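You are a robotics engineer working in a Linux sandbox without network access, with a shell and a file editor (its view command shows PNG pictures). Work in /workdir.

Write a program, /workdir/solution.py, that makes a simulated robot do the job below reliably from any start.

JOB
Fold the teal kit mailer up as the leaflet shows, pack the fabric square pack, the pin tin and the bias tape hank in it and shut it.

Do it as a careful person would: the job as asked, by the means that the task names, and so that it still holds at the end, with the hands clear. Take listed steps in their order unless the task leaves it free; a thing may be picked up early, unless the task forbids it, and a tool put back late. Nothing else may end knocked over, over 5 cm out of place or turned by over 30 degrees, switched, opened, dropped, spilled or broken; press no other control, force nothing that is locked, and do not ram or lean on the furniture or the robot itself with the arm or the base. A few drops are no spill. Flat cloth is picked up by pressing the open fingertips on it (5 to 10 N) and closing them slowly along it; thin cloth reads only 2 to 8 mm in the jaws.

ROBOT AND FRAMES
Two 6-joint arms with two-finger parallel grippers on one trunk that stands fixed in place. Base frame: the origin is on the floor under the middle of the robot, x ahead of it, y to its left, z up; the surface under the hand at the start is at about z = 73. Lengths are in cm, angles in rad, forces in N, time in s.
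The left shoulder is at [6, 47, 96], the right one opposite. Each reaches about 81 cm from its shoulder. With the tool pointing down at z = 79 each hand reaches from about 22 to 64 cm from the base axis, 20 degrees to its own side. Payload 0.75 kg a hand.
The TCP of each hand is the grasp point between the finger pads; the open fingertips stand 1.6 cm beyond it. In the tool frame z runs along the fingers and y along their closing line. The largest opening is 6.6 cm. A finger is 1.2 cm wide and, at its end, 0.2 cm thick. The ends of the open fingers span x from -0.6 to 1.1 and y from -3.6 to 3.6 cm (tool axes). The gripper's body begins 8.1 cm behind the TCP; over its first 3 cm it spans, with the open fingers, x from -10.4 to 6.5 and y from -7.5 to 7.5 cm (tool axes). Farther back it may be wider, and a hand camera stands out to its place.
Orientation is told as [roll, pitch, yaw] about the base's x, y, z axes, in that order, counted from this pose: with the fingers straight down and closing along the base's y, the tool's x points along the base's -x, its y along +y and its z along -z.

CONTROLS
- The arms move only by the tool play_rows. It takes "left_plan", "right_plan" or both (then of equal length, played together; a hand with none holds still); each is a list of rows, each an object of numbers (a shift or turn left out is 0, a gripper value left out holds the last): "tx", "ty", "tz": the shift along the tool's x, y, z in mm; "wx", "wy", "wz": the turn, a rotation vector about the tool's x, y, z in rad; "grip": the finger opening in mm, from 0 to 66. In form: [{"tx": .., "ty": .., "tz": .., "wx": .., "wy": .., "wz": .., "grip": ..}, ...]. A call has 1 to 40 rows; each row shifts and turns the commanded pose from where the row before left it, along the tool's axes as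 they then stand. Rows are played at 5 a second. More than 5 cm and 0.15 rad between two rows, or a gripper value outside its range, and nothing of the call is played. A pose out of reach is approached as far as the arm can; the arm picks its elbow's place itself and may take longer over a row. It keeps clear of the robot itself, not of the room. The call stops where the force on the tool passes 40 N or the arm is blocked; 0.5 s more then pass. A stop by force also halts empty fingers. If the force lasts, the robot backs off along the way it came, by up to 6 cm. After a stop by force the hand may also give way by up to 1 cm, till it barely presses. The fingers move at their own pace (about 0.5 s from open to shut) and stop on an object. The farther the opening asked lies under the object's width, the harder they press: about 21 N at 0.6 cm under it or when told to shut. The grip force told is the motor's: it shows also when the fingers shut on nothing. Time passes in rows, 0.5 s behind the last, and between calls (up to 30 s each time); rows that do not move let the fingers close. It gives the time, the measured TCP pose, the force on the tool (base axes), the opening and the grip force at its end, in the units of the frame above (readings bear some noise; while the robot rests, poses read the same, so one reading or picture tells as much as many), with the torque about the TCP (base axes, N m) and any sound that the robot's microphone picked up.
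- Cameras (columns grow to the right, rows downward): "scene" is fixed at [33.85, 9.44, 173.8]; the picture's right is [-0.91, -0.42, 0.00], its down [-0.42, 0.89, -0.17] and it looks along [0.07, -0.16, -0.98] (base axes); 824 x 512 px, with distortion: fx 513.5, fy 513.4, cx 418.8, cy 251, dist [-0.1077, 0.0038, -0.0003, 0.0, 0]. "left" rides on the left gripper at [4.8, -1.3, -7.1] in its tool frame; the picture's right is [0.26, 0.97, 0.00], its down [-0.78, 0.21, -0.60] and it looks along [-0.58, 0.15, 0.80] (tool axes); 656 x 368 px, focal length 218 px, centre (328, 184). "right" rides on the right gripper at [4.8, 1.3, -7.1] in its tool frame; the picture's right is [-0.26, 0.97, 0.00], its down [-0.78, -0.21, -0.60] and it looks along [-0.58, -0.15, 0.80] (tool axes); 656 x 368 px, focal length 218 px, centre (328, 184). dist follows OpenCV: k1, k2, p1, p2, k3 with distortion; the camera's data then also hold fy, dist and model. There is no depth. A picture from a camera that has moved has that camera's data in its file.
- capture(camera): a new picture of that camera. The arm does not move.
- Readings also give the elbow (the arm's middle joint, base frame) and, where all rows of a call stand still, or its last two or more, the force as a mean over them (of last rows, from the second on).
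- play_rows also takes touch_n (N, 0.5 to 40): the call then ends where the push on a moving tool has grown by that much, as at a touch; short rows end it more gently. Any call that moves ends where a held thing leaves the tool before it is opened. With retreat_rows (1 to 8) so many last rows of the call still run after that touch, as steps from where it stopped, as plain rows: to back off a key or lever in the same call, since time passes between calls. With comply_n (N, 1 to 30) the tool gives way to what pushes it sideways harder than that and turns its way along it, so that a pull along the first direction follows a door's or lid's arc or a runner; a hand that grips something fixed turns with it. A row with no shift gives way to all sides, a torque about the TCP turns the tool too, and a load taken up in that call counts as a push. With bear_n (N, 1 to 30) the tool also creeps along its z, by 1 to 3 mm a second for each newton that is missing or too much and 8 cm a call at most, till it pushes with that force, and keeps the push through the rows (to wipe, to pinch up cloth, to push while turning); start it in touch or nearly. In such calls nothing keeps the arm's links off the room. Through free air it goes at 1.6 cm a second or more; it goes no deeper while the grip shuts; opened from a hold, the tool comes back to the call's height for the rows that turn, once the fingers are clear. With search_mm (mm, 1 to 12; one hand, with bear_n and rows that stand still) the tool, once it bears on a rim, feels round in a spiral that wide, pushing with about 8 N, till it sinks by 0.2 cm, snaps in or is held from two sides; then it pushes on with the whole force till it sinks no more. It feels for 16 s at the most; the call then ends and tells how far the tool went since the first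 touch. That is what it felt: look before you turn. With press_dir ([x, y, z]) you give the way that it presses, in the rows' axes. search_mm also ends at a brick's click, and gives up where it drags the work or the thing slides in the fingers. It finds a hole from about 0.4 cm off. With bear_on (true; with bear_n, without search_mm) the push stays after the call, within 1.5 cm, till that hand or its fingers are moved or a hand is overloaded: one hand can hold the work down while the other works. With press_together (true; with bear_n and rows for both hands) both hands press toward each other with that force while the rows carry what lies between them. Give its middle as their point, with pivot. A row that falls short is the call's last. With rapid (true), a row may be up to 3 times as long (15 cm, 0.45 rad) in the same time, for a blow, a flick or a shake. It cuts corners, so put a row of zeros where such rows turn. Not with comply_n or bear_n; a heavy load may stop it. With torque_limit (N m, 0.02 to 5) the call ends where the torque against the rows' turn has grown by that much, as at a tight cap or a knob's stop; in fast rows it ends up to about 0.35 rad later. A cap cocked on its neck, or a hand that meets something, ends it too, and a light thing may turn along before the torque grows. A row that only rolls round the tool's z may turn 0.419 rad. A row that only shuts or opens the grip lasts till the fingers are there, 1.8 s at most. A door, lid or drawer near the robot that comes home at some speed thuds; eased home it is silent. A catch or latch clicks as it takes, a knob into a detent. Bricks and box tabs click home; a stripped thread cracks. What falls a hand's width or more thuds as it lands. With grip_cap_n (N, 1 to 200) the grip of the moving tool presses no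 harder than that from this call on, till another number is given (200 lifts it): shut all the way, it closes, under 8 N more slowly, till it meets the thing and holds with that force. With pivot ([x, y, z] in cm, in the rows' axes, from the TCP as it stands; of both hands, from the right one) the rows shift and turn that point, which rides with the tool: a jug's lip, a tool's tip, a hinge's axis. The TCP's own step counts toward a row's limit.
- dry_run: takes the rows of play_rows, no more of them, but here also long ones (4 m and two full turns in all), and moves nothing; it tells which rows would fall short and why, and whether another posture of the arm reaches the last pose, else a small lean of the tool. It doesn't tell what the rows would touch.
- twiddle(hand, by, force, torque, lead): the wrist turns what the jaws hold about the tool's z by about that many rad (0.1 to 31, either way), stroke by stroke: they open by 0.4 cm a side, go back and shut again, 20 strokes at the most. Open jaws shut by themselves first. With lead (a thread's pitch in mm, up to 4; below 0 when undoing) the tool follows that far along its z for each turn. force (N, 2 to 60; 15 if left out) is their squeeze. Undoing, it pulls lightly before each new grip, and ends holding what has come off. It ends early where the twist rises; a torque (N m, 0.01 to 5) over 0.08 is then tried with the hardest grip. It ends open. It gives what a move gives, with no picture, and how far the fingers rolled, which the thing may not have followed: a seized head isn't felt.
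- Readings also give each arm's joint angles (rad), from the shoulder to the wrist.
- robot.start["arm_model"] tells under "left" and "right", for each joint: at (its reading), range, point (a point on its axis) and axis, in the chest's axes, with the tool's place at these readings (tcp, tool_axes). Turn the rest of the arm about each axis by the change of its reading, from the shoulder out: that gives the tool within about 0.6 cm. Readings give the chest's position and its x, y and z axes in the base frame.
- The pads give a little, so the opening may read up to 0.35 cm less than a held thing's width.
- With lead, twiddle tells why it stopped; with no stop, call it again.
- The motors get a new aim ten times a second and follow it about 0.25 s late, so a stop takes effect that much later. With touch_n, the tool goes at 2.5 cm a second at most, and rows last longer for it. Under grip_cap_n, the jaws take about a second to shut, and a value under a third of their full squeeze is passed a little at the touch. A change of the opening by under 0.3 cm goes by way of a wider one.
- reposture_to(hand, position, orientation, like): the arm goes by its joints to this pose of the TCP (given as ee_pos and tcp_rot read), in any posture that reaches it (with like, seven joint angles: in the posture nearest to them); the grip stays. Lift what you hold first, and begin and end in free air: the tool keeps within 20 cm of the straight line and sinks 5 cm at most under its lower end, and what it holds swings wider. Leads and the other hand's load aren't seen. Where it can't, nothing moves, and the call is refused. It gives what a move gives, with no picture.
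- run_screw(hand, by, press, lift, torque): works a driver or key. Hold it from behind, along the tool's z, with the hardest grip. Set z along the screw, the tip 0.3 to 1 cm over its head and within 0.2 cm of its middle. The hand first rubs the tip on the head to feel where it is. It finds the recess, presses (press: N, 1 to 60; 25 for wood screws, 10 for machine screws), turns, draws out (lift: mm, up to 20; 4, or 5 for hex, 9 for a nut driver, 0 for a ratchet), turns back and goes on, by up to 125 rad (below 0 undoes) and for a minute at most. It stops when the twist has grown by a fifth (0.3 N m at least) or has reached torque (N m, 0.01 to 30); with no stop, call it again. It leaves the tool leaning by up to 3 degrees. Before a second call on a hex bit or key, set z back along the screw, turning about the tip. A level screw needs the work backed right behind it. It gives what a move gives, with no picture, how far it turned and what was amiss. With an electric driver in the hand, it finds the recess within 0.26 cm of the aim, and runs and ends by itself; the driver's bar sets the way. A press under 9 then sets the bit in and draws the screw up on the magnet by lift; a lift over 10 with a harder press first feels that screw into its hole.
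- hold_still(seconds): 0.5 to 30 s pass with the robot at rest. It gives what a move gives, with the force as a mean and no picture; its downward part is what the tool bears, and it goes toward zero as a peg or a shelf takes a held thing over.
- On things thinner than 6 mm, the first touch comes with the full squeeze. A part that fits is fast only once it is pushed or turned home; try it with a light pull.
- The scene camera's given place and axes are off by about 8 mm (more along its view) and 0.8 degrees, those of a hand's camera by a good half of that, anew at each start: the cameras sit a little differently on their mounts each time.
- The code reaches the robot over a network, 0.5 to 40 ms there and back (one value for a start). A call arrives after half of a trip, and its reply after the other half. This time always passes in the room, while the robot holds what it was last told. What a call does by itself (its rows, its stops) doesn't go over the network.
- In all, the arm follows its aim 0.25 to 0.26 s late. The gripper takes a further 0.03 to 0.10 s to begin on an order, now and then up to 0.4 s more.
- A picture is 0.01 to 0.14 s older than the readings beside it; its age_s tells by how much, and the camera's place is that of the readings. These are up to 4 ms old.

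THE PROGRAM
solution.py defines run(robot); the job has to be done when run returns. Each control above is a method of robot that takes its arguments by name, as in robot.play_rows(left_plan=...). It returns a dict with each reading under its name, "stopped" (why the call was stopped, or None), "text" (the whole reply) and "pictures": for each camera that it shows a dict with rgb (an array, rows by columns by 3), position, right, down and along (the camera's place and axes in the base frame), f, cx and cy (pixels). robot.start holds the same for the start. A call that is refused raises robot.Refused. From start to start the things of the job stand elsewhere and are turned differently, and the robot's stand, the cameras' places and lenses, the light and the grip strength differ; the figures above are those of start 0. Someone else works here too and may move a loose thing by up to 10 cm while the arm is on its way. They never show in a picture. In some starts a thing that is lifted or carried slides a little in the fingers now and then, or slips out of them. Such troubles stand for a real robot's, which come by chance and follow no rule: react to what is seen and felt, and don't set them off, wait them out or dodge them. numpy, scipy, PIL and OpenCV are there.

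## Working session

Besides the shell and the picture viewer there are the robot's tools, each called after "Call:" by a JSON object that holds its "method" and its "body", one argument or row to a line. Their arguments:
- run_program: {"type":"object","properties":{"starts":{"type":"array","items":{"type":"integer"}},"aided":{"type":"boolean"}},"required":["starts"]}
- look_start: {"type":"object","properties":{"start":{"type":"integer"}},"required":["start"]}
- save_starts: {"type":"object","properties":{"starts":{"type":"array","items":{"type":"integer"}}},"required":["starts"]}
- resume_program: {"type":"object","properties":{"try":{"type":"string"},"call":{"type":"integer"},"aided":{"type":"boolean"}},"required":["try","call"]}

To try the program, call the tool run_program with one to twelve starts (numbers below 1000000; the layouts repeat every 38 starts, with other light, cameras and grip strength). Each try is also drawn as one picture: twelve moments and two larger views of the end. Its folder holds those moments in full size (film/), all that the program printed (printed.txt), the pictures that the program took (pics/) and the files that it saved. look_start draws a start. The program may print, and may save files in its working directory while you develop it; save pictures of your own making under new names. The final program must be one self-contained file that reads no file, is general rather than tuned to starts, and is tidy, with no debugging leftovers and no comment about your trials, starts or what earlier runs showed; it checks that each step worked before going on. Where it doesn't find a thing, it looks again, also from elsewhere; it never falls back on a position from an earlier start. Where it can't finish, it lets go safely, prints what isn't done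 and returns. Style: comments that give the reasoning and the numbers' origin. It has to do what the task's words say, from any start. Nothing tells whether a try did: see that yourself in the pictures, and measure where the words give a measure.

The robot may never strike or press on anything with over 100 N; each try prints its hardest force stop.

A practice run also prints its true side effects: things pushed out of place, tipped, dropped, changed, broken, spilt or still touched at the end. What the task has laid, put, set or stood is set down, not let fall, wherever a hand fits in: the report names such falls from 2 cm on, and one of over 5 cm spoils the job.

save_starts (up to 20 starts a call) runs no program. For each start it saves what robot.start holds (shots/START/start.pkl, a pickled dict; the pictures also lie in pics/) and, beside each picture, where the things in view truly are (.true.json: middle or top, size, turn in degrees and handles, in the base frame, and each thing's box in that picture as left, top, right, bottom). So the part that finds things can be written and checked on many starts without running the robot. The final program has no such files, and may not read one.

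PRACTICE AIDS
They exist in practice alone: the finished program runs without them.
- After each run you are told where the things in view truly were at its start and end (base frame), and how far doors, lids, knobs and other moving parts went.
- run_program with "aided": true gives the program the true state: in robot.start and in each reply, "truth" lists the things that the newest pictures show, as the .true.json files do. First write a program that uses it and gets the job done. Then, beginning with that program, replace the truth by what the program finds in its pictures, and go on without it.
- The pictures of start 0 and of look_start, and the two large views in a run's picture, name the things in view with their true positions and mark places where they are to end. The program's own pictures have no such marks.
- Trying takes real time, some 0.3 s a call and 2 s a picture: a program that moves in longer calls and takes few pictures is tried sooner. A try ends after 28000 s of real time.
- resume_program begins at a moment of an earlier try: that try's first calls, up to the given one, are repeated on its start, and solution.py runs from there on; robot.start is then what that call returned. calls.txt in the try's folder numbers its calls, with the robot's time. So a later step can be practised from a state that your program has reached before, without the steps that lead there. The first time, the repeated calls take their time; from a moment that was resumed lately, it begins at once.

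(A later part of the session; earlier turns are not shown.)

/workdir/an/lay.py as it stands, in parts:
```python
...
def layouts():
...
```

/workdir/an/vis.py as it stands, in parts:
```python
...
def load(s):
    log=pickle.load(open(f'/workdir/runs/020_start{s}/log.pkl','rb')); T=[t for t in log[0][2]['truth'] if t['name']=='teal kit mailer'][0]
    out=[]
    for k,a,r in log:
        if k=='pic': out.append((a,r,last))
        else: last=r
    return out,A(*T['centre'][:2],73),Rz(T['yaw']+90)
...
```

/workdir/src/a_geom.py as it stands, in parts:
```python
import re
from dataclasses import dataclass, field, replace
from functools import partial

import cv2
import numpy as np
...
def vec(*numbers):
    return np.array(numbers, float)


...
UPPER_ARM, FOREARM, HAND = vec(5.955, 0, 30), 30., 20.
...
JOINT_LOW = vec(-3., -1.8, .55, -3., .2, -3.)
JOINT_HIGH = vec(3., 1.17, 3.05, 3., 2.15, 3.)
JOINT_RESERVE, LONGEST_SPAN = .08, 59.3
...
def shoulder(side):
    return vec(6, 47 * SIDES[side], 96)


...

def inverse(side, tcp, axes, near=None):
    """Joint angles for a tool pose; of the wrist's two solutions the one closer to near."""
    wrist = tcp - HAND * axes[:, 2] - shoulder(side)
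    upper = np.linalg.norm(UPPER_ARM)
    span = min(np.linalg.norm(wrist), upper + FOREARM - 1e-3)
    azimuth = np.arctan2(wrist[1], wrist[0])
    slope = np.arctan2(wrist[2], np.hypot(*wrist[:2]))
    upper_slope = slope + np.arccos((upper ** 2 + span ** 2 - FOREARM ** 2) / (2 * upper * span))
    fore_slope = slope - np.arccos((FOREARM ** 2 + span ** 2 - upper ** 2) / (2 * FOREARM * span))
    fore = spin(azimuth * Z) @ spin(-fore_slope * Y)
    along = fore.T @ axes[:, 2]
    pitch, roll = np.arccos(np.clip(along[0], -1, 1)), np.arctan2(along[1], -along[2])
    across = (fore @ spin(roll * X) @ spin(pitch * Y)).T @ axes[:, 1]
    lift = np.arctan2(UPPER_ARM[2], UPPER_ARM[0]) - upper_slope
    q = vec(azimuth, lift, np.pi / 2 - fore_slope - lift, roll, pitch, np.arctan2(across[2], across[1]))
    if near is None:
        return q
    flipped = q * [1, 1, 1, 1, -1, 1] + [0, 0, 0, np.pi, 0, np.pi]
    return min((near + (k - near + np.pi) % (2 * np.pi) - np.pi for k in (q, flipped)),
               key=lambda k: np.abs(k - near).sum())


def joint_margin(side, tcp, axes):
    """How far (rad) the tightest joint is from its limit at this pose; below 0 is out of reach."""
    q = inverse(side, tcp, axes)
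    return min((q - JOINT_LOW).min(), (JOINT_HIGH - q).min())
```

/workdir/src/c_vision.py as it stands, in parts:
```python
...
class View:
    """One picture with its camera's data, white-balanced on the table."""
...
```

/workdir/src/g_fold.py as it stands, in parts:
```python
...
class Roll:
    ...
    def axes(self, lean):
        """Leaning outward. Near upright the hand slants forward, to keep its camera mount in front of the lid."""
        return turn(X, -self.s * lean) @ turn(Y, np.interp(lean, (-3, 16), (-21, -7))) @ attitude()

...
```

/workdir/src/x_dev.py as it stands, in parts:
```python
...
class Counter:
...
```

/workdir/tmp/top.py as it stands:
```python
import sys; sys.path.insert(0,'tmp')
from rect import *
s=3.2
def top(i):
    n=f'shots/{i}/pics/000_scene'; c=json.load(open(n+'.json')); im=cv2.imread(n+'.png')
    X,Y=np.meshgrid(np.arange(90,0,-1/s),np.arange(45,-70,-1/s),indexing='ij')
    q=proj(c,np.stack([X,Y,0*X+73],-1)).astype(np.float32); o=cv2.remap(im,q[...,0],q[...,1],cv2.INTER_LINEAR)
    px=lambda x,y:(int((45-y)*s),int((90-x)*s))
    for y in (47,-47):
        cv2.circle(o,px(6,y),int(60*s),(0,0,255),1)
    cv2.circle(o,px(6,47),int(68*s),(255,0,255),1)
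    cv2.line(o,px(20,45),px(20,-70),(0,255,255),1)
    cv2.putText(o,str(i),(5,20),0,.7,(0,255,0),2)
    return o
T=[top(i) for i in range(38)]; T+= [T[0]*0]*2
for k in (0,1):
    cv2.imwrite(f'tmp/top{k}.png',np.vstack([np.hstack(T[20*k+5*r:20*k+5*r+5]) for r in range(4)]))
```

```bash
cd /workdir; cat exp/common.py exp/e26.py exp/e29.py exp/e34.py
```

```text
PARTS = ['f+'] * 18 + ['f-'] * 18 + ['rail'] * 10 + ['cam', 'mount', 'stalk'] + ['wrist'] * 3 + ['arm'] * 3 + ['j%d' % k for k in range(1, 7)] + ['span']
def report(rig, ways):
    L = rig.lack
    if L.max() > .6 and len(ways) > 1:
        o = {}
        for i, j in zip(*np.nonzero(L > .6)): o[PARTS[j]] = max(o.get(PARTS[j], (0,)), (L[i, j], i))
        print('   lack', *[f'{k}:{x:.1f}@{i}/{len(L)}' for k, (x, i) in o.items()])
def see(rig, shift=.4, yaw=2):
    rig.cheat(); rig.tracker.loosen(shift, yaw); rig.look('scene')
def park(rig, side): rig.park(side)
def lifts(rig, name, *a, goal=26, **k):
    for n in range(3):
        if rig.tracker.angle(name) > goal: break
        lift(rig, 'right', name, *a, **k); see(rig); rig.cheat()
def steps(rig, side, ways, n):
    for k in range(0, len(ways), n): rig.move(side, *ways[k:k + n], step=1.2)
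def say(rig, name):
    v = rig.verbose; rig.verbose = True; see(rig); rig.cheat(); rig.verbose = v; rig.mark(name)
def experiment(rig):
    R, L = 'right', 'left'; rig.cheat(); rig.verbose = False
    lifts(rig, 'right inner', 0, attitude(), 5.97)
    hold_down(rig, -2, 6, 4.); swing_lid(rig, 78, 5)
    park(rig, R); carry(rig, L, vec(36.5, -15, 0), 14); let_go(rig, L); say(rig, 'dragged')
    hold_down(rig, 0, 15.3, WIDE); swing_lid(rig, 146, 20); say(rig, 'back')
    bend(rig, R, *front_wall_ways(rig), 20); let_go(rig, L); park(rig, L); say(rig, 'front')
    hold_wall(rig, R); say(rig, 'held')
    for wall in ('back', 'front'): bend(rig, L, *ear_ways(rig, L, wall), 8); say(rig, wall)
    let_go(rig, R, 4, 6); hold_wall(rig, L)
    for wall in ('back', 'front'): bend(rig, R, *ear_ways(rig, R, wall), 8)
    say(rig, 'ears'); rig.verbose = True; rig.chunk = 4
    roll = Roll(rig, R); out, back = roll.raise_ways(); rig.plan(R, out, rig.spheres(L)); bend(rig, R, out, back, 8); say(rig, 'raised')
    ways = roll.roll_ways(); rig.plan(R, ways, rig.spheres(L)); rig.reach(R, drawn_back(ways[0], 3)); steps(rig, R, ways, 1)
    rig.look(R); rig.move(R, *[ways[-1].but(grip=SHUT)] * 4); rig.look(R)
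def steps(rig, side, ways, n):
    for k in range(0, len(ways), n): rig.move(side, *ways[k:k + n], step=1.2)
def lid_way(rig, side, back, lid=0, press=10): return on_wing(rig, side, back, 0, 22, out=-1, lid=lid).but(push=-press * Z)
def do_roll(rig, side):
    roll, H = Roll(rig, side), OTHER[side]
    out, back = roll.crease_ways(); rig.plan(side, out, rig.spheres(H)); rig.reach(side, out[0]); rig.look(side); out, back = roll.crease_ways(); steps(rig, side, out[1:-3], 2)
    rig.move(H, lid_way(rig, H, 92))
    steps(rig, side, out[-3:], 1); rig.take(rig.robot.hold_still(seconds=8)); rig.move(side, *back, step=1.2, free=True); roll.expect((50, 54, 40), 4); rig.look(side)
    rig.move(H, lid_way(rig, H, 93, -14, 14), step=1); see(rig); rig.cheat()
    ways = roll.close_ways(); rig.plan(side, ways, rig.spheres(H)); rig.reach(side, drawn_back(ways[0], 4.5)); steps(rig, side, ways[:5], 2)
    rig.move(H, lid_way(rig, H, 100, -17), step=.3); steps(rig, side, ways[5:], 2)
    clicks = rig.clicks; rig.move(side, *[roll.squeezed()] * 4)
    miss = (rig.where(side)[0] - roll.squeezed().point) * Y
    for lean in (-5, -8, -11, -14):
        w = roll.squeezed(lean); rig.move(side, w.but(point=w.point + miss, push=-18 * Z))
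        if rig.clicks > clicks: break
    roll.expect((90, 80, 100), 1)
    w = roll.squeezed(lean); w = w.but(point=w.point + miss, grip=4); rig.move(side, w, w, w.but(axes=roll.axes(-2)), step=1)
def experiment(rig):
    R, L = 'right', 'left'; rig.cheat(); rig.chunk = 4; roll = Roll(rig, R); roll.expect((90, 80, 100), 1)
    out, back = Roll(rig, L).raise_ways(); rig.plan(L, out, rig.spheres(R)); bend(rig, L, out, back, 5); Roll(rig, L).expect((46, 0, 21), 4); rig.look(L); see(rig); rig.cheat()
    do_roll(rig, L); p = rig.where(L, meant=True)[0]; rig.move(L, Way(p + vec(-1, .5, 7)), free=True); let_go(rig, R, 4, 6); park(rig, L); park(rig, R); see(rig)
def steps(rig, side, ways, n):
    for k in range(0, len(ways), n): rig.move(side, *ways[k:k + n], step=1.2)
def both(rig, make, rows, n=1, **k):
    for i in range(0, len(rows), n): rig.play({h: [make(h, *r) for r in rows[i:i + n]] for h in SIDES}, step=1.2, **k)
def over_wing(rig, side, wing, lid, grip=SHUT, back=0., shift=0., lean=None):
    s = SIDES[side]; lean = np.interp(wing, (50, 95), (0, 10)) if lean is None else lean
    folds = {'lid': lid, f'{side} wing': wing}
    gap = max(grip, CARD + 2 * sind(lean))
    point, axes = spot(rig, f'{side} wing', (19, s * 11.6, -max(grip - 1, 0) / 2), folds)
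    local = turn(Y, lean) @ turn(Z, s * 20) @ np.array([[0, 0, -1.], [s, 0, 0], [0, -s, 0]])
    return drawn_back(Way(point + shift * vec(1, .8, 0), axes @ local, grip, finger(s, gap), folds=folds, touching=(f'{side} wing',)), back)
def on_roll(rig, side):
    s = SIDES[side]; axes = attitude(90 * s, 0, 50 * s)
    return Way((-1, s * 8.75, 6.75 + tip_drop(axes)), axes, 5.6)
def beside_tuck(rig, lid, tuck, grip=SHUT, out=0.):
    folds = {'lid': lid, 'tuck': tuck}
    point, axes = spot(rig, 'tuck', (26.7, -6.4 - out, CARD / 2), folds)
    return Way(point, axes @ turn(Z, -10) @ np.array([[1., 0, 0], [0, 0, 1], [0, -1, 0]]), grip, folds=folds, touching=('tuck',))
def on_panel(rig, name, u, folds, gap=0., press=0.):
    point, axes = spot(rig, name, (u, 1.5, 0), folds); tool = attitude(0, -38)
    return Way(point - axes[:, 2] * (gap + .55 * abs(tool[:, 0] @ axes[:, 2])), tool, 4.5, push=-press * Z, folds=folds, touching=(name,))
def aside(way, v, z=0): return way.but(point=way.point + vec(0, v, z))
def experiment(rig):
    R, L = 'right', 'left'; rig.cheat(); T = rig.tracker
    if not hasattr(rig, 'snap'): T.expect('back', 87.5, 1); T.expect('lid', -1.5, 1); rig.snap = lambda: 0
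    f = partial(over_wing, rig); lid = T.angle('lid')
    for h in SIDES:
        rig.plan(h, [f(h, w, l) for w, l in ((0, 0), (30, 0), (60, 0), (96, 0))]); rig.reach(h, f(h, T.angle(f'{h} wing'), lid, 4, 6), make_room=False)
    both(rig, f, [(3, lid, 4), (3, lid, 2), (3, lid), (3, lid)], 4)
    both(rig, f, [(w, lid) for w in (15, 30, 45, 60, 72, 84, 94)], 7)
    both(rig, f, [(94, lid, SHUT, 0, 7)]); T.state[T.POSE.start:T.POSE.start + 2] += 7 * (T.frame()[1] @ vec(1, .8, 0))[:2]; rig.mark('wings')
    both(rig, f, [(94, l) for l in (10, 20, 30, 38)] + [(92, 45)], 1); rig.snap()
    T.expect('lid', 44, 3); T.expect('left wing', 90, 1); T.expect('right wing', 89, 1)
    def leave(h, lean):
        w = f(h, 90, 45, 1.2, 3.3, lean=lean); return [w, aside(w, 5 * SIDES[h]), aside(w.but(axes=turn(Y, 25) @ w.axes), 11 * SIDES[h], 2)]
    rig.play({R: [f(R, 91, 45, 1.2)] * 2 + leave(R, 10), L: [f(L, 91, 45, lean=8), f(L, 91, 45, lean=5), f(L, 91, 45, lean=2), f(L, 91, 45, lean=0)]}, step=1.2); rig.mark('right free')
    g = partial(beside_tuck, rig); lid = T.angle('lid')
    rig.plan(R, [g(lid, 0), g(80, 0), g(48, 95)], rig.spheres(L)); rig.travel(R, g(lid, 0, 3, 12), g(lid, 0, 3, 4)); T.loosen(.3, 1.5); rig.look(R); rig.cheat(); lid, t = T.angle('lid'), T.angle('tuck')
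    rig.move(R, g(lid, t, 3, 2), free=True); rig.move(R, g(lid, t, 3), g(lid, t, 1.5), g(lid, t), g(lid, t), step=1.2); rig.mark('pinched'); rig.snap()
    rig.move(L, *[f(L, 90, 45, 1.2, lean=0)] * 3, *leave(L, 0), step=1.2); way = on_roll(rig, L); rig.plan(L, [way, way], rig.spheres(R))
    rig.travel(L, aside(way, 10, 4), drawn_back(way, 3)); T.loosen(.3, 1.5); rig.look(L); way = on_roll(rig, L); rig.move(L, drawn_back(way, 1), free=True); rig.move(L, way, way.but(push=-16 * Z), step=.5); rig.mark('held')
    steps(rig, R, [g(l, 0) for l in (50, 58)], 2); rig.take(rig.robot.hold_still(seconds=5)); rig.mark('lid bent')
    steps(rig, R, [g(*r) for r in ((53, 12), (48, 25), (46, 40), (45, 55), (45, 70), (45, 85), (45, 97))], 4); rig.snap(); rig.take(rig.robot.hold_still(seconds=5))
    rig.move(R, g(46, 80), g(47, 56), *[g(47, 52, 1.5)] * 3, g(47, 52, 1.5, 4), g(47, 52, 4.5, 11), step=1.2, free=True); T.expect('lid', 48, 4); T.expect('tuck', 54, 5); T.loosen(.3, 1.5); rig.look(R); rig.cheat(); rig.mark('bent')
    p = partial(astride, rig)
    lid, t = T.angle('lid'), T.angle('tuck'); w = drawn_back(p(lid, t, 4.3, .7), 3); rig.plan(R, [w, p(lid, 108, 4, .5), p(70, 103, 3.2, 0)], rig.spheres(L))
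    rig.travel(R, aside(w, -18, 2), w); rig.look(R); rig.cheat(); lid, t = T.angle('lid'), T.angle('tuck')
    ways = [p(*r) for r in ((lid, t, 4.3, .7), (lid, 66, 4.3, .7), (lid + 1, 80, 4.2, .7), (lid + 2, 94, 4, .6), (lid + 3, 108, 3.8, .3), (56, 109, 3.5, 0), (61, 108, 3.3, 0), (66, 106, 3.1, 0), (71, 103, 3, 0))]
    steps(rig, R, ways, 1); rig.snap(); T.expect('lid', 69, 4); T.expect('tuck', 99, 4); rig.look(R); rig.mark('entered')
    top = lambda l, lean, press=0, gap=0: Way(spot(rig, 'lid', (17.8, -1, -gap), {'lid': l})[0], attitude(90, -lean, -8), 6.2, finger(-1, 6.2), push=-press * Z)
    steps(rig, R, [top(71, 15, 3), top(73, 5, 3), top(78, -3, 3), top(84, -6, 4), top(90, -6, 6), top(90, -6, 12)], 1); rig.look(R)
    rig.take(rig.robot.hold_still(seconds=10)); rig.move(R, top(90, -6, 0, 6), free=True); let_go(rig, L); T.expect('lid', 88, 5); T.expect('tuck', 88, 3); rig.park(R); rig.park(L); see(rig); rig.take(rig.robot.hold_still(seconds=30)); see(rig)
def astride(rig, lid, tuck, depth, room, grip=5.4):
    folds = {'lid': lid, 'tuck': tuck}
    front, axes = spot(rig, 'tuck', (23.05 + depth, -1, 0), folds)
    rear = np.array([spot(rig, 'lid', (u, -1, -room), folds)[0] for u in np.arange(16, 23, .1)]) - front
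    rear = rear[np.abs(np.linalg.norm(rear, axis=1) - grip).argmin()]
    lean = max(18, np.degrees(np.arctan2(rear[2], rear[0])))
    return Way(front, attitude(90, -lean, -8), grip, finger(1, grip), np.interp(tuck, (50, 90), (0, 3)) * axes[:, 2] - 3 * (room == 0) * Z, folds, ('tuck', 'lid'))
```

```bash
cd /workdir; ls an exp dev tmp | head -150; cat an/lib.py an/lay.py an/top.py; cat exp/e25.py | head -40; cat shots/0/pics/*scene*.true.json | head -c 3500
```

```text
an:
box.txt
cal.pkl
cal.py
carve.py
fr.py
fr2.py
fr3.py
half.json
kin.py
lay.py
lib.py
occ.npy
q.py
stiff.py
stiff2.py
t1.py
tips.py
tips2.py
top.py
tw.py
twin.py
vis.py

dev:
e1.py
lib0.py

exp:
common.py
e10.py
e11.py
e12.py
e13.py
e14.py
e15.py
e16.py
e17.py
e18.py
e19.py
e2.py
e20.py
e21.py
e22.py
e23.py
e24.py
e25.py
e26.py
e27.py
e28.py
e29.py
e3.py
e30.py
e31.py
e32.py
e33.py
e34.py
e4.py
e5.py
e6.py
e7.py
e8.py
e9.py
old_fold.py
roll.py

tmp:
a.png
b.png
last.sh
ls.py
m0.png
m18.png
m27.png
m36.png
m9.png
mont.py
mosaic.png
o.4.txt
o.55.txt
o.9.txt
rect.py
top.py
top0.png
top1.png
zoom.py
import sys,pickle,time,glob,json
for f in sorted(glob.glob('/workdir/src/[a-w]_*.py')): exec(compile(open(f).read(),f,'exec'))
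np.set_printoptions(precision=2,suppress=True,linewidth=170)
def joints(h,p,R,at=TIP): return np.degrees(inverse(h,vec(*p)-R@at,R))
from vis import *
def layouts():
    out=[]
    for i in range(38):
        T={}
        for c in ('scene','left','right'):
            for t in json.load(open(f'../shots/{i}/pics/000_{c}.true.json'))['things']: T.setdefault(t['name'],t)
        b=T['teal kit mailer']; it=[T[n] for n in ('fabric square pack','pin tin','bias tape hank') if n in T]
        if 'notions tray' in T: t=T['notions tray']; tr=(*t['centre'][:2],t['yaw'])
        else: tr=(*np.mean([t['centre'][:2] for t in it],0),it[0]['yaw']-4)
        out.append(((*b['centre'][:2],b['yaw']+90),tr,it))
    return out
def poly(c,pts): return np.array(c[:2])+np.array(pts)@Rz(c[2])[:2,:2].T
def box(u0,u1,v0,v1): return [(u0,v0),(u1,v0),(u1,v1),(u0,v1)]
def hit(a,b): return cv2.intersectConvexConvex(a.astype(np.float32),b.astype(np.float32))[0]>1e-3
if __name__=='__main__':
  for i,(b,tr,it) in enumerate(layouts()):
    T=poly(tr,box(-6.75,6.75,-13,13)); o=f'{i:2d} {b} tray {np.round(tr)} '
    for name,parts in (('flat',[box(-5.8,5.8,-22.6,22.6),box(-11.9,21,-14.1,14.1)]),('flap',[box(-5.8,5.8,-22.6,16.6),box(-11.9,21,-14.1,14.1)]),('up',[box(-5.8,5.8,-22.6,16.6),box(-11.9,6.5,-14.1,14.1)])):
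        best=None
        for y in np.arange(b[1]-3,1,1.):
            c=(32,y,0)
            if any(hit(poly(c,p),T) for p in parts): break
            best=y
        o+=f'| {name} {best if best is None else round(best)} '
    print(o)
from lib import *
def rect(v,T,z=73.3,s=3.6):
    xs=np.arange(90,10,-1/s); ys=np.arange(42,-68,-1/s); G=np.dstack([*np.meshgrid(xs,ys,indexing='ij'),np.full((len(xs),len(ys)),z)])
    px=v.pixels(T.camera(v)[:2],G)[0].astype(np.float32); im=cv2.remap(v.data['rgb'],px[...,0],px[...,1],cv2.INTER_LINEAR)[...,::-1].copy()
    for x in range(20,90,10):
        for y in range(-60,41,10): cv2.circle(im,(int((42-y)*s),int((90-x)*s)),1,(0,0,255) if y else (255,0,0),-1)
    return im
if __name__=='__main__':
    ims=[]
    for i in map(int,sys.argv[1:]):
        st=pickle.load(open(f'../shots/{i}/start.pkl','rb')); im=rect(View('scene',st),Tracker()); cv2.putText(im,str(i),(3,18),0,.6,(0,255,255),2); ims.append(im)
    cv2.imwrite('../tmp/a.png',np.vstack([np.hstack(ims[k:k+4]) for k in range(0,len(ims),4)]))
def steps(rig, side, ways, n):
    for k in range(0, len(ways), n): rig.move(side, *ways[k:k + n], step=1.2)
def experiment(rig):
    R, L = 'right', 'left'; rig.cheat()
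    hold_wall(rig, L); see(rig); rig.chunk = 4
    roll = Roll(rig, R); out, back = roll.raise_ways(); rig.plan(R, out, rig.spheres(L)); bend(rig, R, out, back, 8); see(rig)
    ways = roll.roll_ways(); rig.plan(R, ways, rig.spheres(L)); rig.reach(R, drawn_back(ways[0], 3)); steps(rig, R, ways, 1)
{"time_s": 0.0, "things": [{"name": "teal kit mailer", "centre": [37.0, -14.0, 73.1], "size": [18.6, 11.3, 0.3], "yaw": -105.0, "tilt": 0, "foot_top_z": [73.0, 73.3], "box": [391, 199, 494, 280]}, {"name": "fabric square pack", "centre": [41.3, 18.1, 74.2], "size": [5.1, 5.1, 1.7], "yaw": -85.0, "tilt": 0, "foot_top_z": [73.4, 75.1], "box": [335, 347, 370, 382]}, {"name": "teal kit mailer inside", "top": [37.4, -14.1, 73.3], "size": [14.2, 8.6], "yaw": -105.0}, {"name": "pin tin", "centre": [49.1, 17.9, 74.2], "size": [6.6, 4.0, 1.6], "yaw": -94.0, "tilt": 0, "foot_top_z": [73.4, 75.0], "box": [299, 325, 334, 357]}, {"name": "bias tape hank", "centre": [56.6, 18.7, 74.2], "size": [7.8, 3.8, 1.6], "yaw": -86.0, "tilt": 0, "foot_top_z": [73.4, 75.0], "box": [263, 310, 298, 355]}, {"name": "notions tray", "centre": [48.8, 18.3, 73.6], "size": [12.5, 25.0, 1.2], "yaw": -89.0, "tilt": 0, "foot_top_z": [73.0, 74.2], "box": [247, 293, 389, 405]}, {"name": "teal kit mailer front wall", "centre": [28.5, -11.7, 73.1], "moves": "turns", "axis": [0.26, 0.96, 0.0], "pivot": [31.5, -12.5, 73.1], "now": 0.0, "shut_open": [90.0, 0.0], "box": [436, 212, 518, 299]}, {"name": "teal kit mailer left front ear", "centre": [31.6, -0.6, 73.1], "handles": [[32.5, 1.2, 73.1]], "moves": "turns", "axis": [0.96, -0.26, 0.0], "pivot": [30.8, -3.0, 73.1], "now": -0.0, "shut_open": [90.0, 0.0], "box": [422, 280, 459, 313]}, {"name": "teal kit mailer left outer wall", "centre": [40.3, -1.9, 73.1], "moves": "turns",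 "axis": [0.96, -0.26, 0.0], "pivot": [39.4, -5.0, 73.1], "now": -0.0, "shut_open": [90.0, 0.0], "box": [371, 243, 435, 305]}, {"name": "teal kit mailer left wall top", "centre": [41.2, 1.5, 73.1], "moves": "turns", "axis": [0.96, -0.26, 0.0], "pivot": [41.1, 1.1, 73.1], "now": 0.0, "shut_open": [90.0, 0.0], "box": [370, 268, 413, 306]}, {"name": "teal kit mailer back wall", "centre": [45.5, -16.3, 73.1], "moves": "turns", "axis": [-0.26, -0.96, 0.0], "pivot": [42.4, -15.4, 73.1], "now": -0.0, "shut_open": [90.0, 0.0], "box": [370, 158, 442, 242]}, {"name": "teal kit mailer left back ear", "centre": [48.4, -5.1, 73.1], "handles": [[48.5, -3.2, 73.1]], "moves": "turns", "axis": [0.96, -0.26, 0.0], "pivot": [47.9, -7.6, 73.1], "now": 0.0, "shut_open": [90.0, 0.0], "box": [359, 223, 391, 260]}, {"name": "teal kit mailer left inner wall", "centre": [42.1, 4.8, 73.1], "handles": [[42.7, 7.0, 73.1]], "moves": "turns", "axis": [0.96, -0.26, 0.0], "pivot": [41.3, 1.8, 73.1], "now": 0.0, "shut_open": [90.0, 0.0], "box": [351, 271, 411, 328]}, {"name": "teal kit mailer right front ear", "centre": [25.6, -22.8, 73.1], "handles": [[25.5, -24.7, 73.1]], "moves": "turns", "axis": [-0.96, 0.26, 0.0], "pivot": [26.1, -20.3, 73.1], "now": -0.0, "shut_open": [90.0, 0.0], "box": [494, 195, 526, 230]}, {"name": "teal kit mailer right outer wall", "centre": [33.7, -26.0, 73.1], "moves": "turns", "axis": [-0.96, 0.26, 0.0], "pivot": [34.5, -23.0, 73.1], "now": -0.0, "shut_open": [90.0, 0.0], "box": [488, 186, 513, 210]}, {"name": "teal kit mailer right back ear", "centre": [42.3, -27.3, 73.1], "handles": [[41.4, -29.1, 73.1]], "moves": "turns", "axis": [-0.96, 0.26, 0.0], "pivot": [43.2, -25.0, 73.1], "now": 0.0, "shut_open": [90.0, 0.0], "box": [428, 145, 460, 169]}]}
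```

View /workdir/start0/pics/000_scene.png

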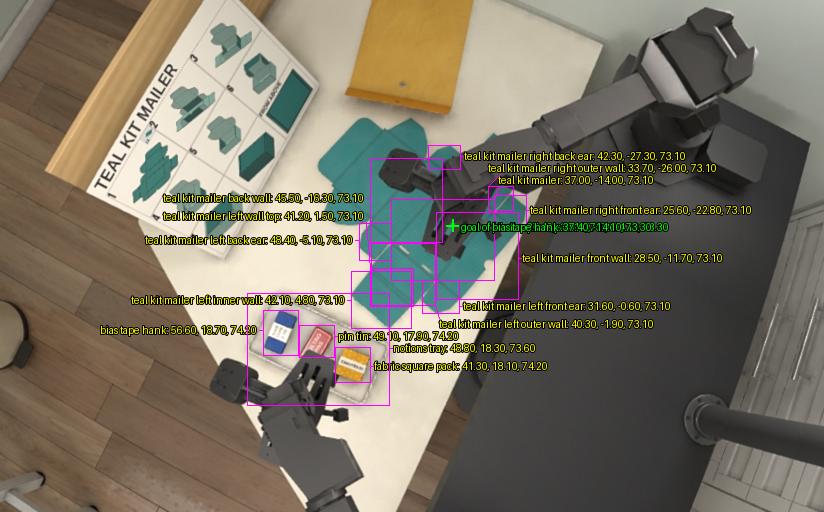

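```bash
cd /workdir/an; python top.py 0 1 2 4 9 13 16 22 26 30 31 37; cat vis.py | head -30; python - <<'E'
from lay import *
for i,(b,tr,it) in enumerate(layouts()): print(i,np.round(b,1),np.round(tr),[ (t['name'][0],*np.round(t['centre'][:2]).astype(int).tolist(),int(t['yaw'])) for t in it])
E
cd ..; grep -l "lifts(rig, 'front'" exp/*.py; grep -h "lifts(rig\|lift(rig" exp/e2[0-4].py | cut -c1-260
```

```text
from kin import *
from scipy.ndimage import map_coordinates
def teal(rgb):
    f=cv2.GaussianBlur(rgb.astype(np.float32),(0,0),.6)
    return (f[...,1]-f[...,0])/(f[...,1]+f[...,0]+25)
def proj(c,Rc,pc,P):
    d=(P-pc)@Rc; z=d[...,2]; x=d[...,0]/z; y=d[...,1]/z
    if 'dist' in c:
        k1,k2,p1,p2,k3=c['dist']; r=x*x+y*y; f=1+k1*r+k2*r*r+k3*r**3
        x,y=x*f+2*p1*x*y+p2*(r+2*x*x), y*f+p1*(r+2*y*y)+2*p2*x*y
    return np.stack([c['cx']+c['f']*x-.5,c['cy']+c.get('fy',c['f'])*y-.5],-1),z
def campose(c):
    R=np.stack([c['right'],c['down'],c['along']],1); return Rot.from_matrix(R).as_matrix(),A(c['position'])
try: HALF=json.load(open('/workdir/an/half.json'))
except: HALF=[[(-11.85,1.3),(-11.85,9)],[(-11.6,9.2),(-11.6,12.3),(-10.3,14.1),(-6.4,14.1)],[(-5.3,16.5),(-5,22.4),(5,22.4),(5.3,16.5)],[(6.4,14.1),(10.3,14.1),(11.6,12.3)],[(17,13.55),(20.5,13.55)],[(23.3,7.7),(26.7,7.7)],[(28.7,5.7),(28.7,0)]]
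def samples(step=.4):
    P=[];N=[];I=[];k=0
    for ch in HALF:
        for a,b in zip(ch,ch[1:]):
            a,b=A(a),A(b); L=np.linalg.norm(b-a); d=(b-a)/L; n=A(-d[1],d[0])
            for t in np.arange(.2,L-.15,step):
                for s in (1,-1): P.append([*((a+d*t)*[1,s]),.3]); N.append([*(n*[1,s]),0]); I.append((k,t/L))
            k+=1
    return np.array(P),np.array(N),np.array(I)
def match(c,T,Rc,pc,P,N,w):
    q,z=proj(c,Rc,pc,P); q2,_=proj(c,Rc,pc,P+.05*np.cross([0,0,1],N)); q3,_=proj(c,Rc,pc,P+.05*N)
    t=q2-q; n=np.stack([t[:,1],-t[:,0]],1); n/=np.linalg.norm(n,axis=1)[:,None]; n*=np.sign(((q3-q)*n).sum(1))[:,None]
    s=np.arange(-w-2,w+2.1,.5); X=q[:,None]+s[None,:,None]*n[:,None]
    ok=(z>3)&(X.min((1,2))>1)&(X[...,0].max(1)<T.shape[1]-2)&(X[...,1].max(1)<T.shape[0]-2)
    pr=map_coordinates(T,[X[...,1],X[...,0]],order=1); G=map_coordinates(c['G'],[X[...,1],X[...,0]],order=1); Rr=map_coordinates(c['R'],[X[...,1],X[...,0]],order=1)
0 [ 37. -14. -15.] [ 49.  18. -89.] [('f', 41, 18, -85), ('p', 49, 18, -94), ('b', 57, 19, -86)]
1 [ 29.2 -19.2  -5. ] [42.  9.  1.] [('f', 42, 1, 5), ('p', 43, 9, -4), ('b', 42, 17, 4)]
2 [ 31.8 -23.8 -16. ] [41. 13. -4.] [('f', 40, 5, 0), ('p', 41, 13, -9), ('b', 41, 20, -1)]
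3 [ 29.4 -20.9  15. ] [ 39.  17. 103.] [('f', 46, 19, 107), ('p', 38, 18, 98), ('b', 31, 15, 106)]
4 [ 29.  -16.6 -16. ] [47.  8. 58.] [('f', 54, 4, 62), ('p', 47, 8, 53), ('b', 40, 12, 61)]
5 [ 31.8 -16.3 -13. ] [  52.   11. -109.] [('f', 45, 13, -105), ('p', 52, 10, -114), ('b', 59, 8, -106)]
6 [26.8 -5.5 -4. ] [ 43.  24. 172.] [('f', 44, 31, 176), ('p', 42, 24, 167), ('b', 42, 16, 175)]
7 [ 38.2 -17.  -15. ] [  54.   14. -164.] [('f', 52, 21, -160), ('p', 53, 13, -169), ('b', 56, 6, -161)]
8 [ 32.2 -17.1  10. ] [ 50.  11. -96.] [('f', 42, 12, -92), ('p', 50, 11, -101), ('b', 57, 11, -93)]
9 [ 26.6 -24.   17. ] [  46.    7. -143.] [('f', 42, 13, -139), ('p', 46, 7, -148), ('b', 51, 1, -140)]
10 [ 26.9 -12.   -5. ] [ 36.  23. -31.] [('f', 32, 17, -27), ('p', 36, 23, -36), ('b', 40, 30, -28)]
11 [ 28.8 -15.6  13. ] [ 48.  12. -86.] [('f', 41, 12, -82), ('p', 49, 12, -91), ('b', 56, 13, -83)]
12 [ 38.2 -12.3 -12. ] [ 49.  23. 117.] [('f', 56, 26, 121), ('p', 48, 23, 112), ('b', 42, 19, 120)]
13 [ 31.9 -18.2  -6. ] [  48.   15. -152.] [('f', 44, 22, -148), ('p', 48, 15, -157), ('b', 52, 9, -149)]
14 [ 38.6 -18.4   1. ] [ 57.  10. 106.] [('f', 64, 12, 110), ('p', 56, 11, 101), ('b', 49, 8, 109)]
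15 [ 39.4 -20.1   5. ] [  54.   11. -169.] [('f', 53, 19, -165), ('p', 54, 11, -174), ('b', 56, 4, -166)]
16 [33.5 -4.7  3. ] [54. 17. 87.] [('f', 62, 17, 91), ('p', 54, 18, 82), ('b', 47, 17, 90)]
17 [ 33.5 -10.6 -16. ] [52. 26. 38.] [('f', 56, 20, 42), ('p', 52, 26, 33), ('b', 47, 32, 41)]
18 [32.2 -9.1 -2. ] [  52.   23. -103.] [('f', 44, 25, -99), ('p', 52, 23, -108), ('b', 59, 22, -100)]
19 [ 28.  -14.3  -6. ] [  48.   10. -116.] [('f', 41, 13, -112), ('p', 48, 9, -121), ('b', 55, 6, -113)]
20 [ 27.7 -15.2 -10. ] [ 41.  20. -96.] [('f', 34, 21, -92), ('p', 42, 20, -101), ('b', 49, 20, -93)]
21 [26.5 -5.3 12. ] [47. 23. 43.] [('f', 52, 17, 47), ('p', 47, 23, 38), ('b', 41, 28, 46)]
22 [ 31.7  -7.5 -20. ] [52. 20. 76.] [('f', 60, 18, 80), ('p', 52, 21, 71), ('b', 45, 22, 79)]
23 [ 27.  -15.4   2. ] [49. 18. 43.] [('f', 54, 12, 47), ('p', 49, 18, 38), ('b', 43, 23, 46)]
24 [ 31.9 -24.2  18. ] [  39.   13. -133.] [('f', 34, 19, -129), ('p', 39, 13, -138), ('b', 45, 8, -130)]
25 [ 32.8 -15.3  13. ] [41. 15. 89.] [('f', 48, 15, 93), ('p', 40, 15, 84), ('b', 33, 15, 92)]
26 [ 29.1 -23.5 -23. ] [ 39.  10. 101.] [('f', 46, 11, 105), ('p', 38, 10, 96), ('b', 31, 8, 104)]
27 [29.3 -9.2 -2. ] [37. 23. 98.] [('f', 44, 24, 102), ('p', 36, 23, 93), ('b', 29, 22, 101)]
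28 [ 29.2 -15.3  28. ] [  47.   22. -130.] [('f', 41, 27, -126), ('p', 47, 22, -135), ('b', 53, 17, -127)]
29 [ 33.6 -18.4  -5. ] [41. 18. 11.] [('f', 43, 10, 15), ('p', 42, 18, 6), ('b', 40, 25, 14)]
30 [ 32.  -27.4 -22. ] [ 45.   2. -95.] [('f', 38, 3, -91), ('p', 45, 2, -100), ('b', 53, 2, -92)]
31 [ 38.9 -23.2   1. ] [ 43.  10. 105.] [('f', 50, 12, 109), ('p', 42, 10, 100), ('b', 35, 7, 108)]
32 [ 26.8 -14.7  17. ] [ 37.  17. 177.] [('f', 38, 25, -179), ('p', 37, 17, 172), ('b', 37, 9, -180)]
33 [ 32.3 -17.3  -1. ] [ 49.  11. -97.] [('f', 42, 12, -93), ('p', 50, 11, -102), ('b', 57, 10, -94)]
34 [ 36.7 -13.9  -3. ] [39. 24. 21.] [('f', 41, 17, 25), ('p', 39, 24, 16), ('b', 36, 31, 24)]
35 [ 33.  -15.5  30. ] [ 40.  18. -87.] [('f', 33, 18, -83), ('p', 41, 18, -92), ('b', 48, 19, -84)]
36 [ 32.3 -18.3  12. ] [50. 12. -9.] [('f', 49, 5, -5), ('p', 50, 13, -14), ('b', 51, 20, -6)]
37 [ 27.7 -20.2  13. ] [ 36.  14. -35.] [('f', 32, 8, -31), ('p', 36, 14, -40), ('b', 40, 20, -32)]
exp/e19.py
    lift(rig, R, 'back', -8.6, 77, 6.3, -.35, tilt=30); see(rig)
    rig.move(R, ways[0]); lift(rig, R, 'back', -10.5, 90, 6.02, .15, tilt=56); see(rig)
def lifts(rig, name, *a, goal=26, **k):
        rig.verbose = False; lift(rig, 'right', name, *a, **k); rig.cheat(); rig.verbose = True; see(rig)
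    lifts(rig, 'left inner', 0, attitude(0, -8), 5.97); rig.mark('lifted')
```

View /workdir/tmp/a.png

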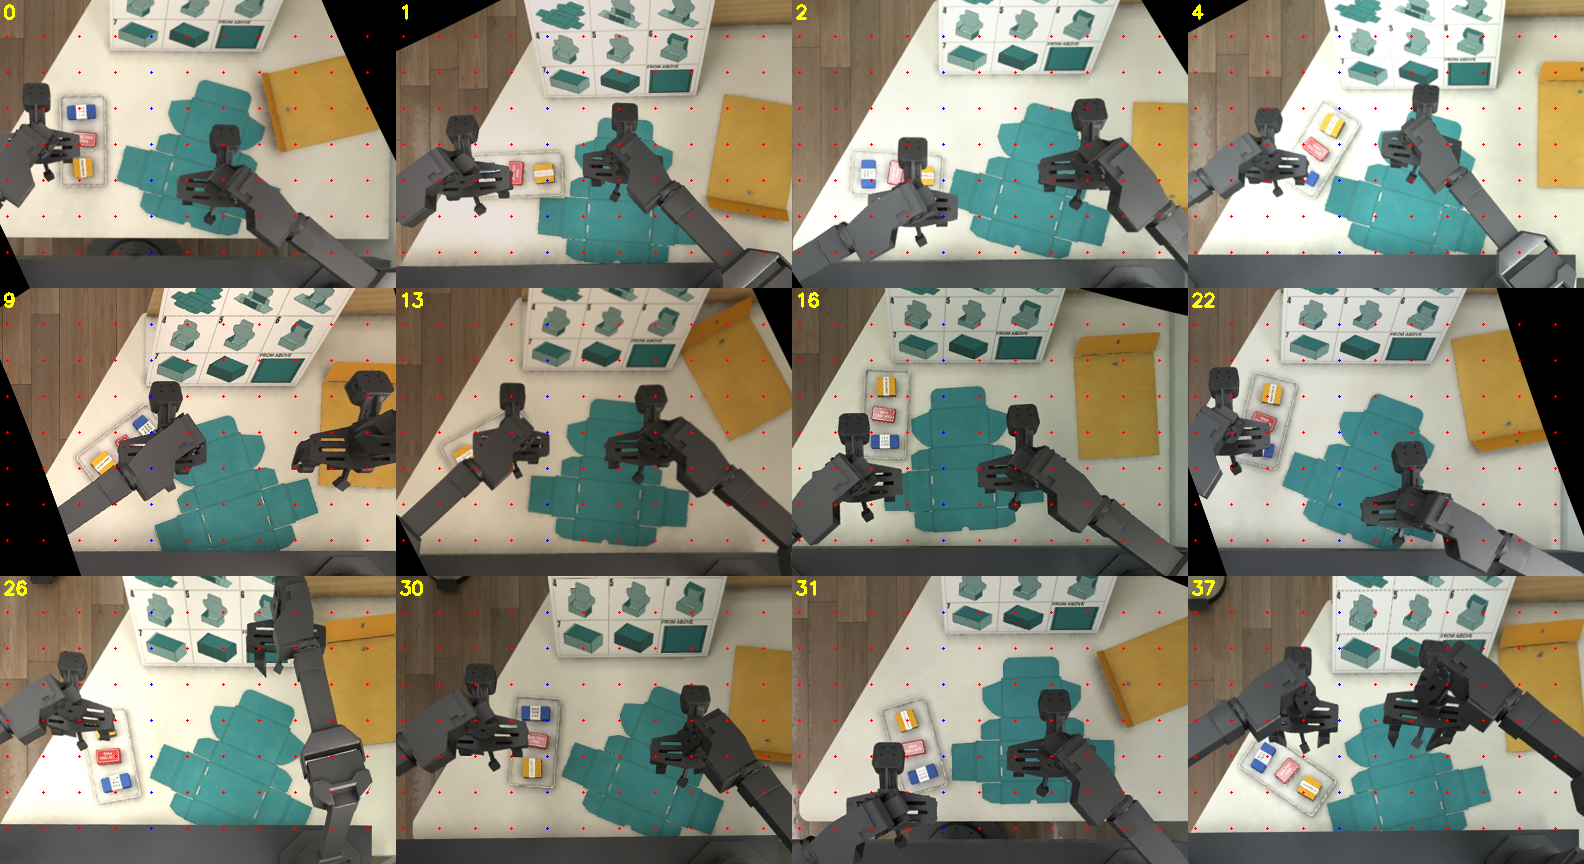

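```bash
cd /workdir/an; python - <<'E'
from lib import *
import collections
N=collections.Counter()
for i in range(38):
    for c in ('scene','left','right'):
        for t in json.load(open(f'../shots/{i}/pics/000_{c}.true.json'))['things']:
            if 'mailer' not in t['name']:
                N[t['name']]+=1
                if c=='scene' and i<5 and t['name'] not in ('pin tin','bias tape hank','fabric square pack','notions tray'): print(i,t)
print(N)
# colour statistics in rectified item tops
rows=collections.defaultdict(list)
for i in range(38):
    st=pickle.load(open(f'../shots/{i}/start.pkl','rb'))
    for c in ('scene','left'):
        v=View(c,st)
        for t in json.load(open(f'../shots/{i}/pics/000_{c}.true.json'))['things']:
            if t['name'] in ('pin tin','bias tape hank','fabric square pack'):
                l,tp,r,b=t['box']; p=cv2.GaussianBlur(v.rgb,(0,0),.6)[max(tp,0):b,max(l,0):r].reshape(-1,3)
                if len(p)<200: continue
                R,G,B=p.T
                s={'p':(R-G)/(R+G+.1),'b':(B-G)/(B+G+.1),'f':(G-B)/(G+B+.1)}[t['name'][0]]
                k=p[s>=np.percentile(s,88)].mean(0); rows[t['name'][0],c].append(k)
for k,r in rows.items(): print(k,len(r)); print(np.array(r)[::3].round(2).tolist())
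E
cat ../runs/079*/printed.txt | tail -5; ls ../runs | tail -3; ls ../runs/079*
```

```text
Counter({'fabric square pack': 114, 'pin tin': 114, 'bias tape hank': 114, 'notions tray': 90})
305 l -1.1,10.7,9.0 e 0.0,0.0,-0.1 F 7,-8,-6 g5.55 
306 r -10.6,-33.1,23.1 e -0.1,-0.0,0.2 F 1,-0,4 g6.61 
307 l -10.6,47.0,22.8 e 0.0,0.1,-0.2 F 1,1,4 g6.54 
308 look s 111 0.50 [40.6 -6.9 -0.1] F=84 B=92 L=91 T=88 LFE=90 LBE=84 LO=89 LT=80 LI=100 LW=90 RFE=89 RBE=89 RO=90 RT=80 RI=100 RW=89 / |40.5 -7.5 0.0 y0 t0| RT=80 RFE=90 RI=99 L=91 F=84 TF=88 B=91 LT=82 LFE=90 LO=90 LI=99 
310 look s 108 0.49 [40.6 -6.9 -0.1] F=84 B=92 L=91 T=88 LFE=90 LBE=84 LO=89 LT=80 LI=100 LW=90 RFE=89 RBE=89 RO=90 RT=80 RI=100 RW=89 / |40.5 -7.5 0.0 y0 t0| RT=80 RFE=90 RI=99 L=91 F=84 TF=88 B=91 LT=82 LFE=90 LO=90 LI=99 
077_start12
078_start12
079_start12
calls.txt
film
film.png
marks.pkl
pics
printed.txt
solution.py
views.pklTraceback (most recent call last):
  File "<stdin>", line 19, in <module>
KeyError: 'box'
```

```bash
cd /workdir/an; python - <<'E'
from lib import *
import collections
rows=collections.defaultdict(list); tray=[]
for i in range(38):
    st=pickle.load(open(f'../shots/{i}/start.pkl','rb'))
    for c in ('scene','left'):
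        v=View(c,st)
        for t in json.load(open(f'../shots/{i}/pics/000_{c}.true.json'))['things']:
            if t['name'] in ('pin tin','bias tape hank','fabric square pack') and 'box' in t:
                l,tp,r,b=t['box']; p=cv2.GaussianBlur(v.rgb,(0,0),.6)[max(tp,0):b,max(l,0):r].reshape(-1,3)
                if len(p)<200: continue
                R,G,B=p.T
                s={'p':(R-G)/(R+G+.1),'b':(B-G)/(B+G+.1),'f':(G-B)/(G+B+.1)}[t['name'][0]]
                k=p[s>=np.percentile(s,88)].mean(0); rows[t['name'][0],c].append(k)
for k,r in rows.items(): print(k,len(r)); print(*[' '.join('%d'%(100*x) for x in q)+' |' for q in np.array(r,float)[::2]])
E
ls ../runs/079*/pics ../runs/079*/film | head; tail -12 ../runs/079*/calls.txt | cut -c1-200
```

```text
('f', 'scene') 38
99 71 18 | 117 92 35 | 107 89 33 | 126 91 24 | 130 94 28 | 114 82 21 | 115 83 20 | 111 80 21 | 126 89 22 | 109 92 42 | 129 91 22 | 106 78 20 | 132 95 26 | 86 73 40 | 129 99 36 | 109 77 18 | 124 105 47 | 125 91 26 | 125 91 26 |
('p', 'scene') 36
83 49 46 | 92 60 56 | 102 60 59 | 92 47 44 | 101 41 38 | 94 47 44 | 83 39 36 | 90 45 41 | 95 42 38 | 91 51 46 | 84 41 39 | 107 53 50 | 105 41 37 | 100 63 60 | 71 37 34 | 98 57 52 | 99 56 52 | 101 49 46 |
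('b', 'scene') 35
29 42 70 | 42 59 90 | 35 52 85 | 37 54 91 | 38 54 89 | 36 51 83 | 27 40 69 | 35 52 86 | 31 45 76 | 36 52 85 | 33 49 80 | 30 44 75 | 37 54 89 | 36 52 84 | 33 48 80 | 36 52 86 | 33 48 81 | 36 54 90 |
('f', 'left') 38
94 67 15 | 102 78 24 | 101 77 24 | 107 76 18 | 99 71 17 | 100 72 17 | 103 75 19 | 99 72 21 | 107 78 21 | 101 80 29 | 101 72 15 | 96 70 18 | 110 80 19 | 99 83 26 | 111 82 24 | 96 69 16 | 99 87 33 | 104 75 19 | 99 71 17 |
('p', 'left') 38
70 22 19 | 80 36 34 | 79 32 28 | 77 23 20 | 75 28 26 | 78 35 33 | 71 28 26 | 68 22 19 | 82 31 26 | 80 29 25 | 74 34 31 | 70 20 18 | 78 34 31 | 87 42 38 | 85 39 36 | 72 21 19 | 84 41 36 | 81 43 41 | 76 21 18 |
('b', 'left') 37
26 39 66 | 33 48 77 | 30 45 73 | 30 45 76 | 26 39 68 | 29 43 73 | 25 38 65 | 24 37 62 | 28 43 73 | 27 41 64 | 27 41 71 | 25 37 63 | 27 41 69 | 32 46 73 | 31 46 75 | 26 41 71 | 24 38 65 | 29 43 74 | 28 42 72 |
../runs/079_start12/film:
00_776s.png
01_776s.png
02_776s.png
03_819s.png
04_819s.png
05_862s.png
06_862s.png
07_895s.png
08_895s.png
299 865.6 s play_rows
300 866.5 s play_rows
301 867.4 s play_rows
302 867.4 s capture
303 878.0 s hold_still
304 879.2 s play_rows
305 881.7 s play_rows
306 887.9 s play_rows
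307 894.7 s play_rows
308 894.7 s capture
309 925.3 s hold_still
310 925.3 s capture
```

```bash
cd /workdir; cp -r src src_old; python - <<'E'
import re
p='src/a_geom.py'; s=open(p).read()
s=s.replace("import re\nfrom dataclasses","import copy\nimport re\nfrom dataclasses").replace("from functools import partial\n","from functools import partial\nfrom itertools import product\n")
i=s.index("def inverse("); j=s.index("\n\n", s.index("return min((q - JOINT_LOW)")) if "\n\n" in s[s.index("return min((q - JOINT_LOW)"):] else len(s)
new='''def rotated(a, b, angle):
    return a * np.cos(angle) - b * np.sin(angle), a * np.sin(angle) + b * np.cos(angle)


def inverse(side, tcp, axes, near=None):
    """Joint angles for one tool pose or many; of the wrist's two solutions the one closer to near."""
    x, y, z = (tcp - HAND * axes[..., 2] - shoulder(side)).T
    upper = np.linalg.norm(UPPER_ARM)
    span = np.minimum(np.sqrt(x * x + y * y + z * z), upper + FOREARM - 1e-3)
    azimuth, slope = np.arctan2(y, x), np.arctan2(z, np.hypot(x, y))
    upper_slope = slope + np.arccos((upper ** 2 + span ** 2 - FOREARM ** 2) / (2 * upper * span))
    fore_slope = slope - np.arccos((FOREARM ** 2 + span ** 2 - upper ** 2) / (2 * FOREARM * span))

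    def in_forearm(direction):
        x, y, z = direction.T
        x, y = rotated(x, y, -azimuth)
        x, z = rotated(x, z, -fore_slope)
        return x, y, z

    x, y, z = in_forearm(axes[..., 2])
    pitch, roll = np.arctan2(np.hypot(y, z), x), np.arctan2(y, -z)
    x, y, z = in_forearm(axes[..., 1])
    y, z = rotated(y, z, -roll)
    z, x = rotated(z, x, -pitch)
    lift = np.arctan2(UPPER_ARM[2], UPPER_ARM[0]) - upper_slope
    q = vec(azimuth, lift, np.pi / 2 - fore_slope - lift, roll, pitch, np.arctan2(z, y)).T
    if near is None:
        return q
    flipped = q * [1, 1, 1, 1, -1, 1] + [0, 0, 0, np.pi, 0, np.pi]
    return min((near + (k - near + np.pi) % (2 * np.pi) - np.pi for k in (q, flipped)),
               key=lambda k: np.abs(k - near).sum())


def overreach(side, tcp, axes):
    """By how much each joint (in 0.1 rad) and the arm's span (cm) pass their limits; below 0 there is room."""
    q = inverse(side, tcp, axes)
    stretch = np.linalg.norm(tcp - HAND * axes[..., 2] - shoulder(side), axis=-1, keepdims=True) - LONGEST_SPAN
    return np.concatenate([10 * (JOINT_RESERVE - np.minimum(q - JOINT_LOW, JOINT_HIGH - q)), stretch], -1)'''
s=s[:i]+new+s[j:]
open(p,'w').write(s)
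E
tail -5 src/a_geom.py; cd an; python - <<'E'
import numpy as np,time
A={};B={}
exec(open('../src/a_geom.py').read(),A); exec(open('../src_old/a_geom.py').read(),B)
r=np.random.default_rng(0); P=r.uniform([25,-30,75],[50,10,90],(50,3)); R=np.array([A['attitude'](*r.uniform(-60,60,3)) for _ in P])
print(np.abs(A['inverse']('left',P,R)-np.array([B['inverse']('left',p,q) for p,q in zip(P,R)])).max())
for M in (A,B):
    t=time.time()
    for _ in range(2000): M['inverse']('left',P[0],R[0])
    print((time.time()-t)/2,'ms')
E
```

```text
    q = inverse(side, tcp, axes)
    stretch = np.linalg.norm(tcp - HAND * axes[..., 2] - shoulder(side), axis=-1, keepdims=True) - LONGEST_SPAN
    return np.concatenate([10 * (JOINT_RESERVE - np.minimum(q - JOINT_LOW, JOINT_HIGH - q)), stretch], -1)


2.4424906541753444e-15
0.03327763080596924 ms
0.04620218276977539 ms
```

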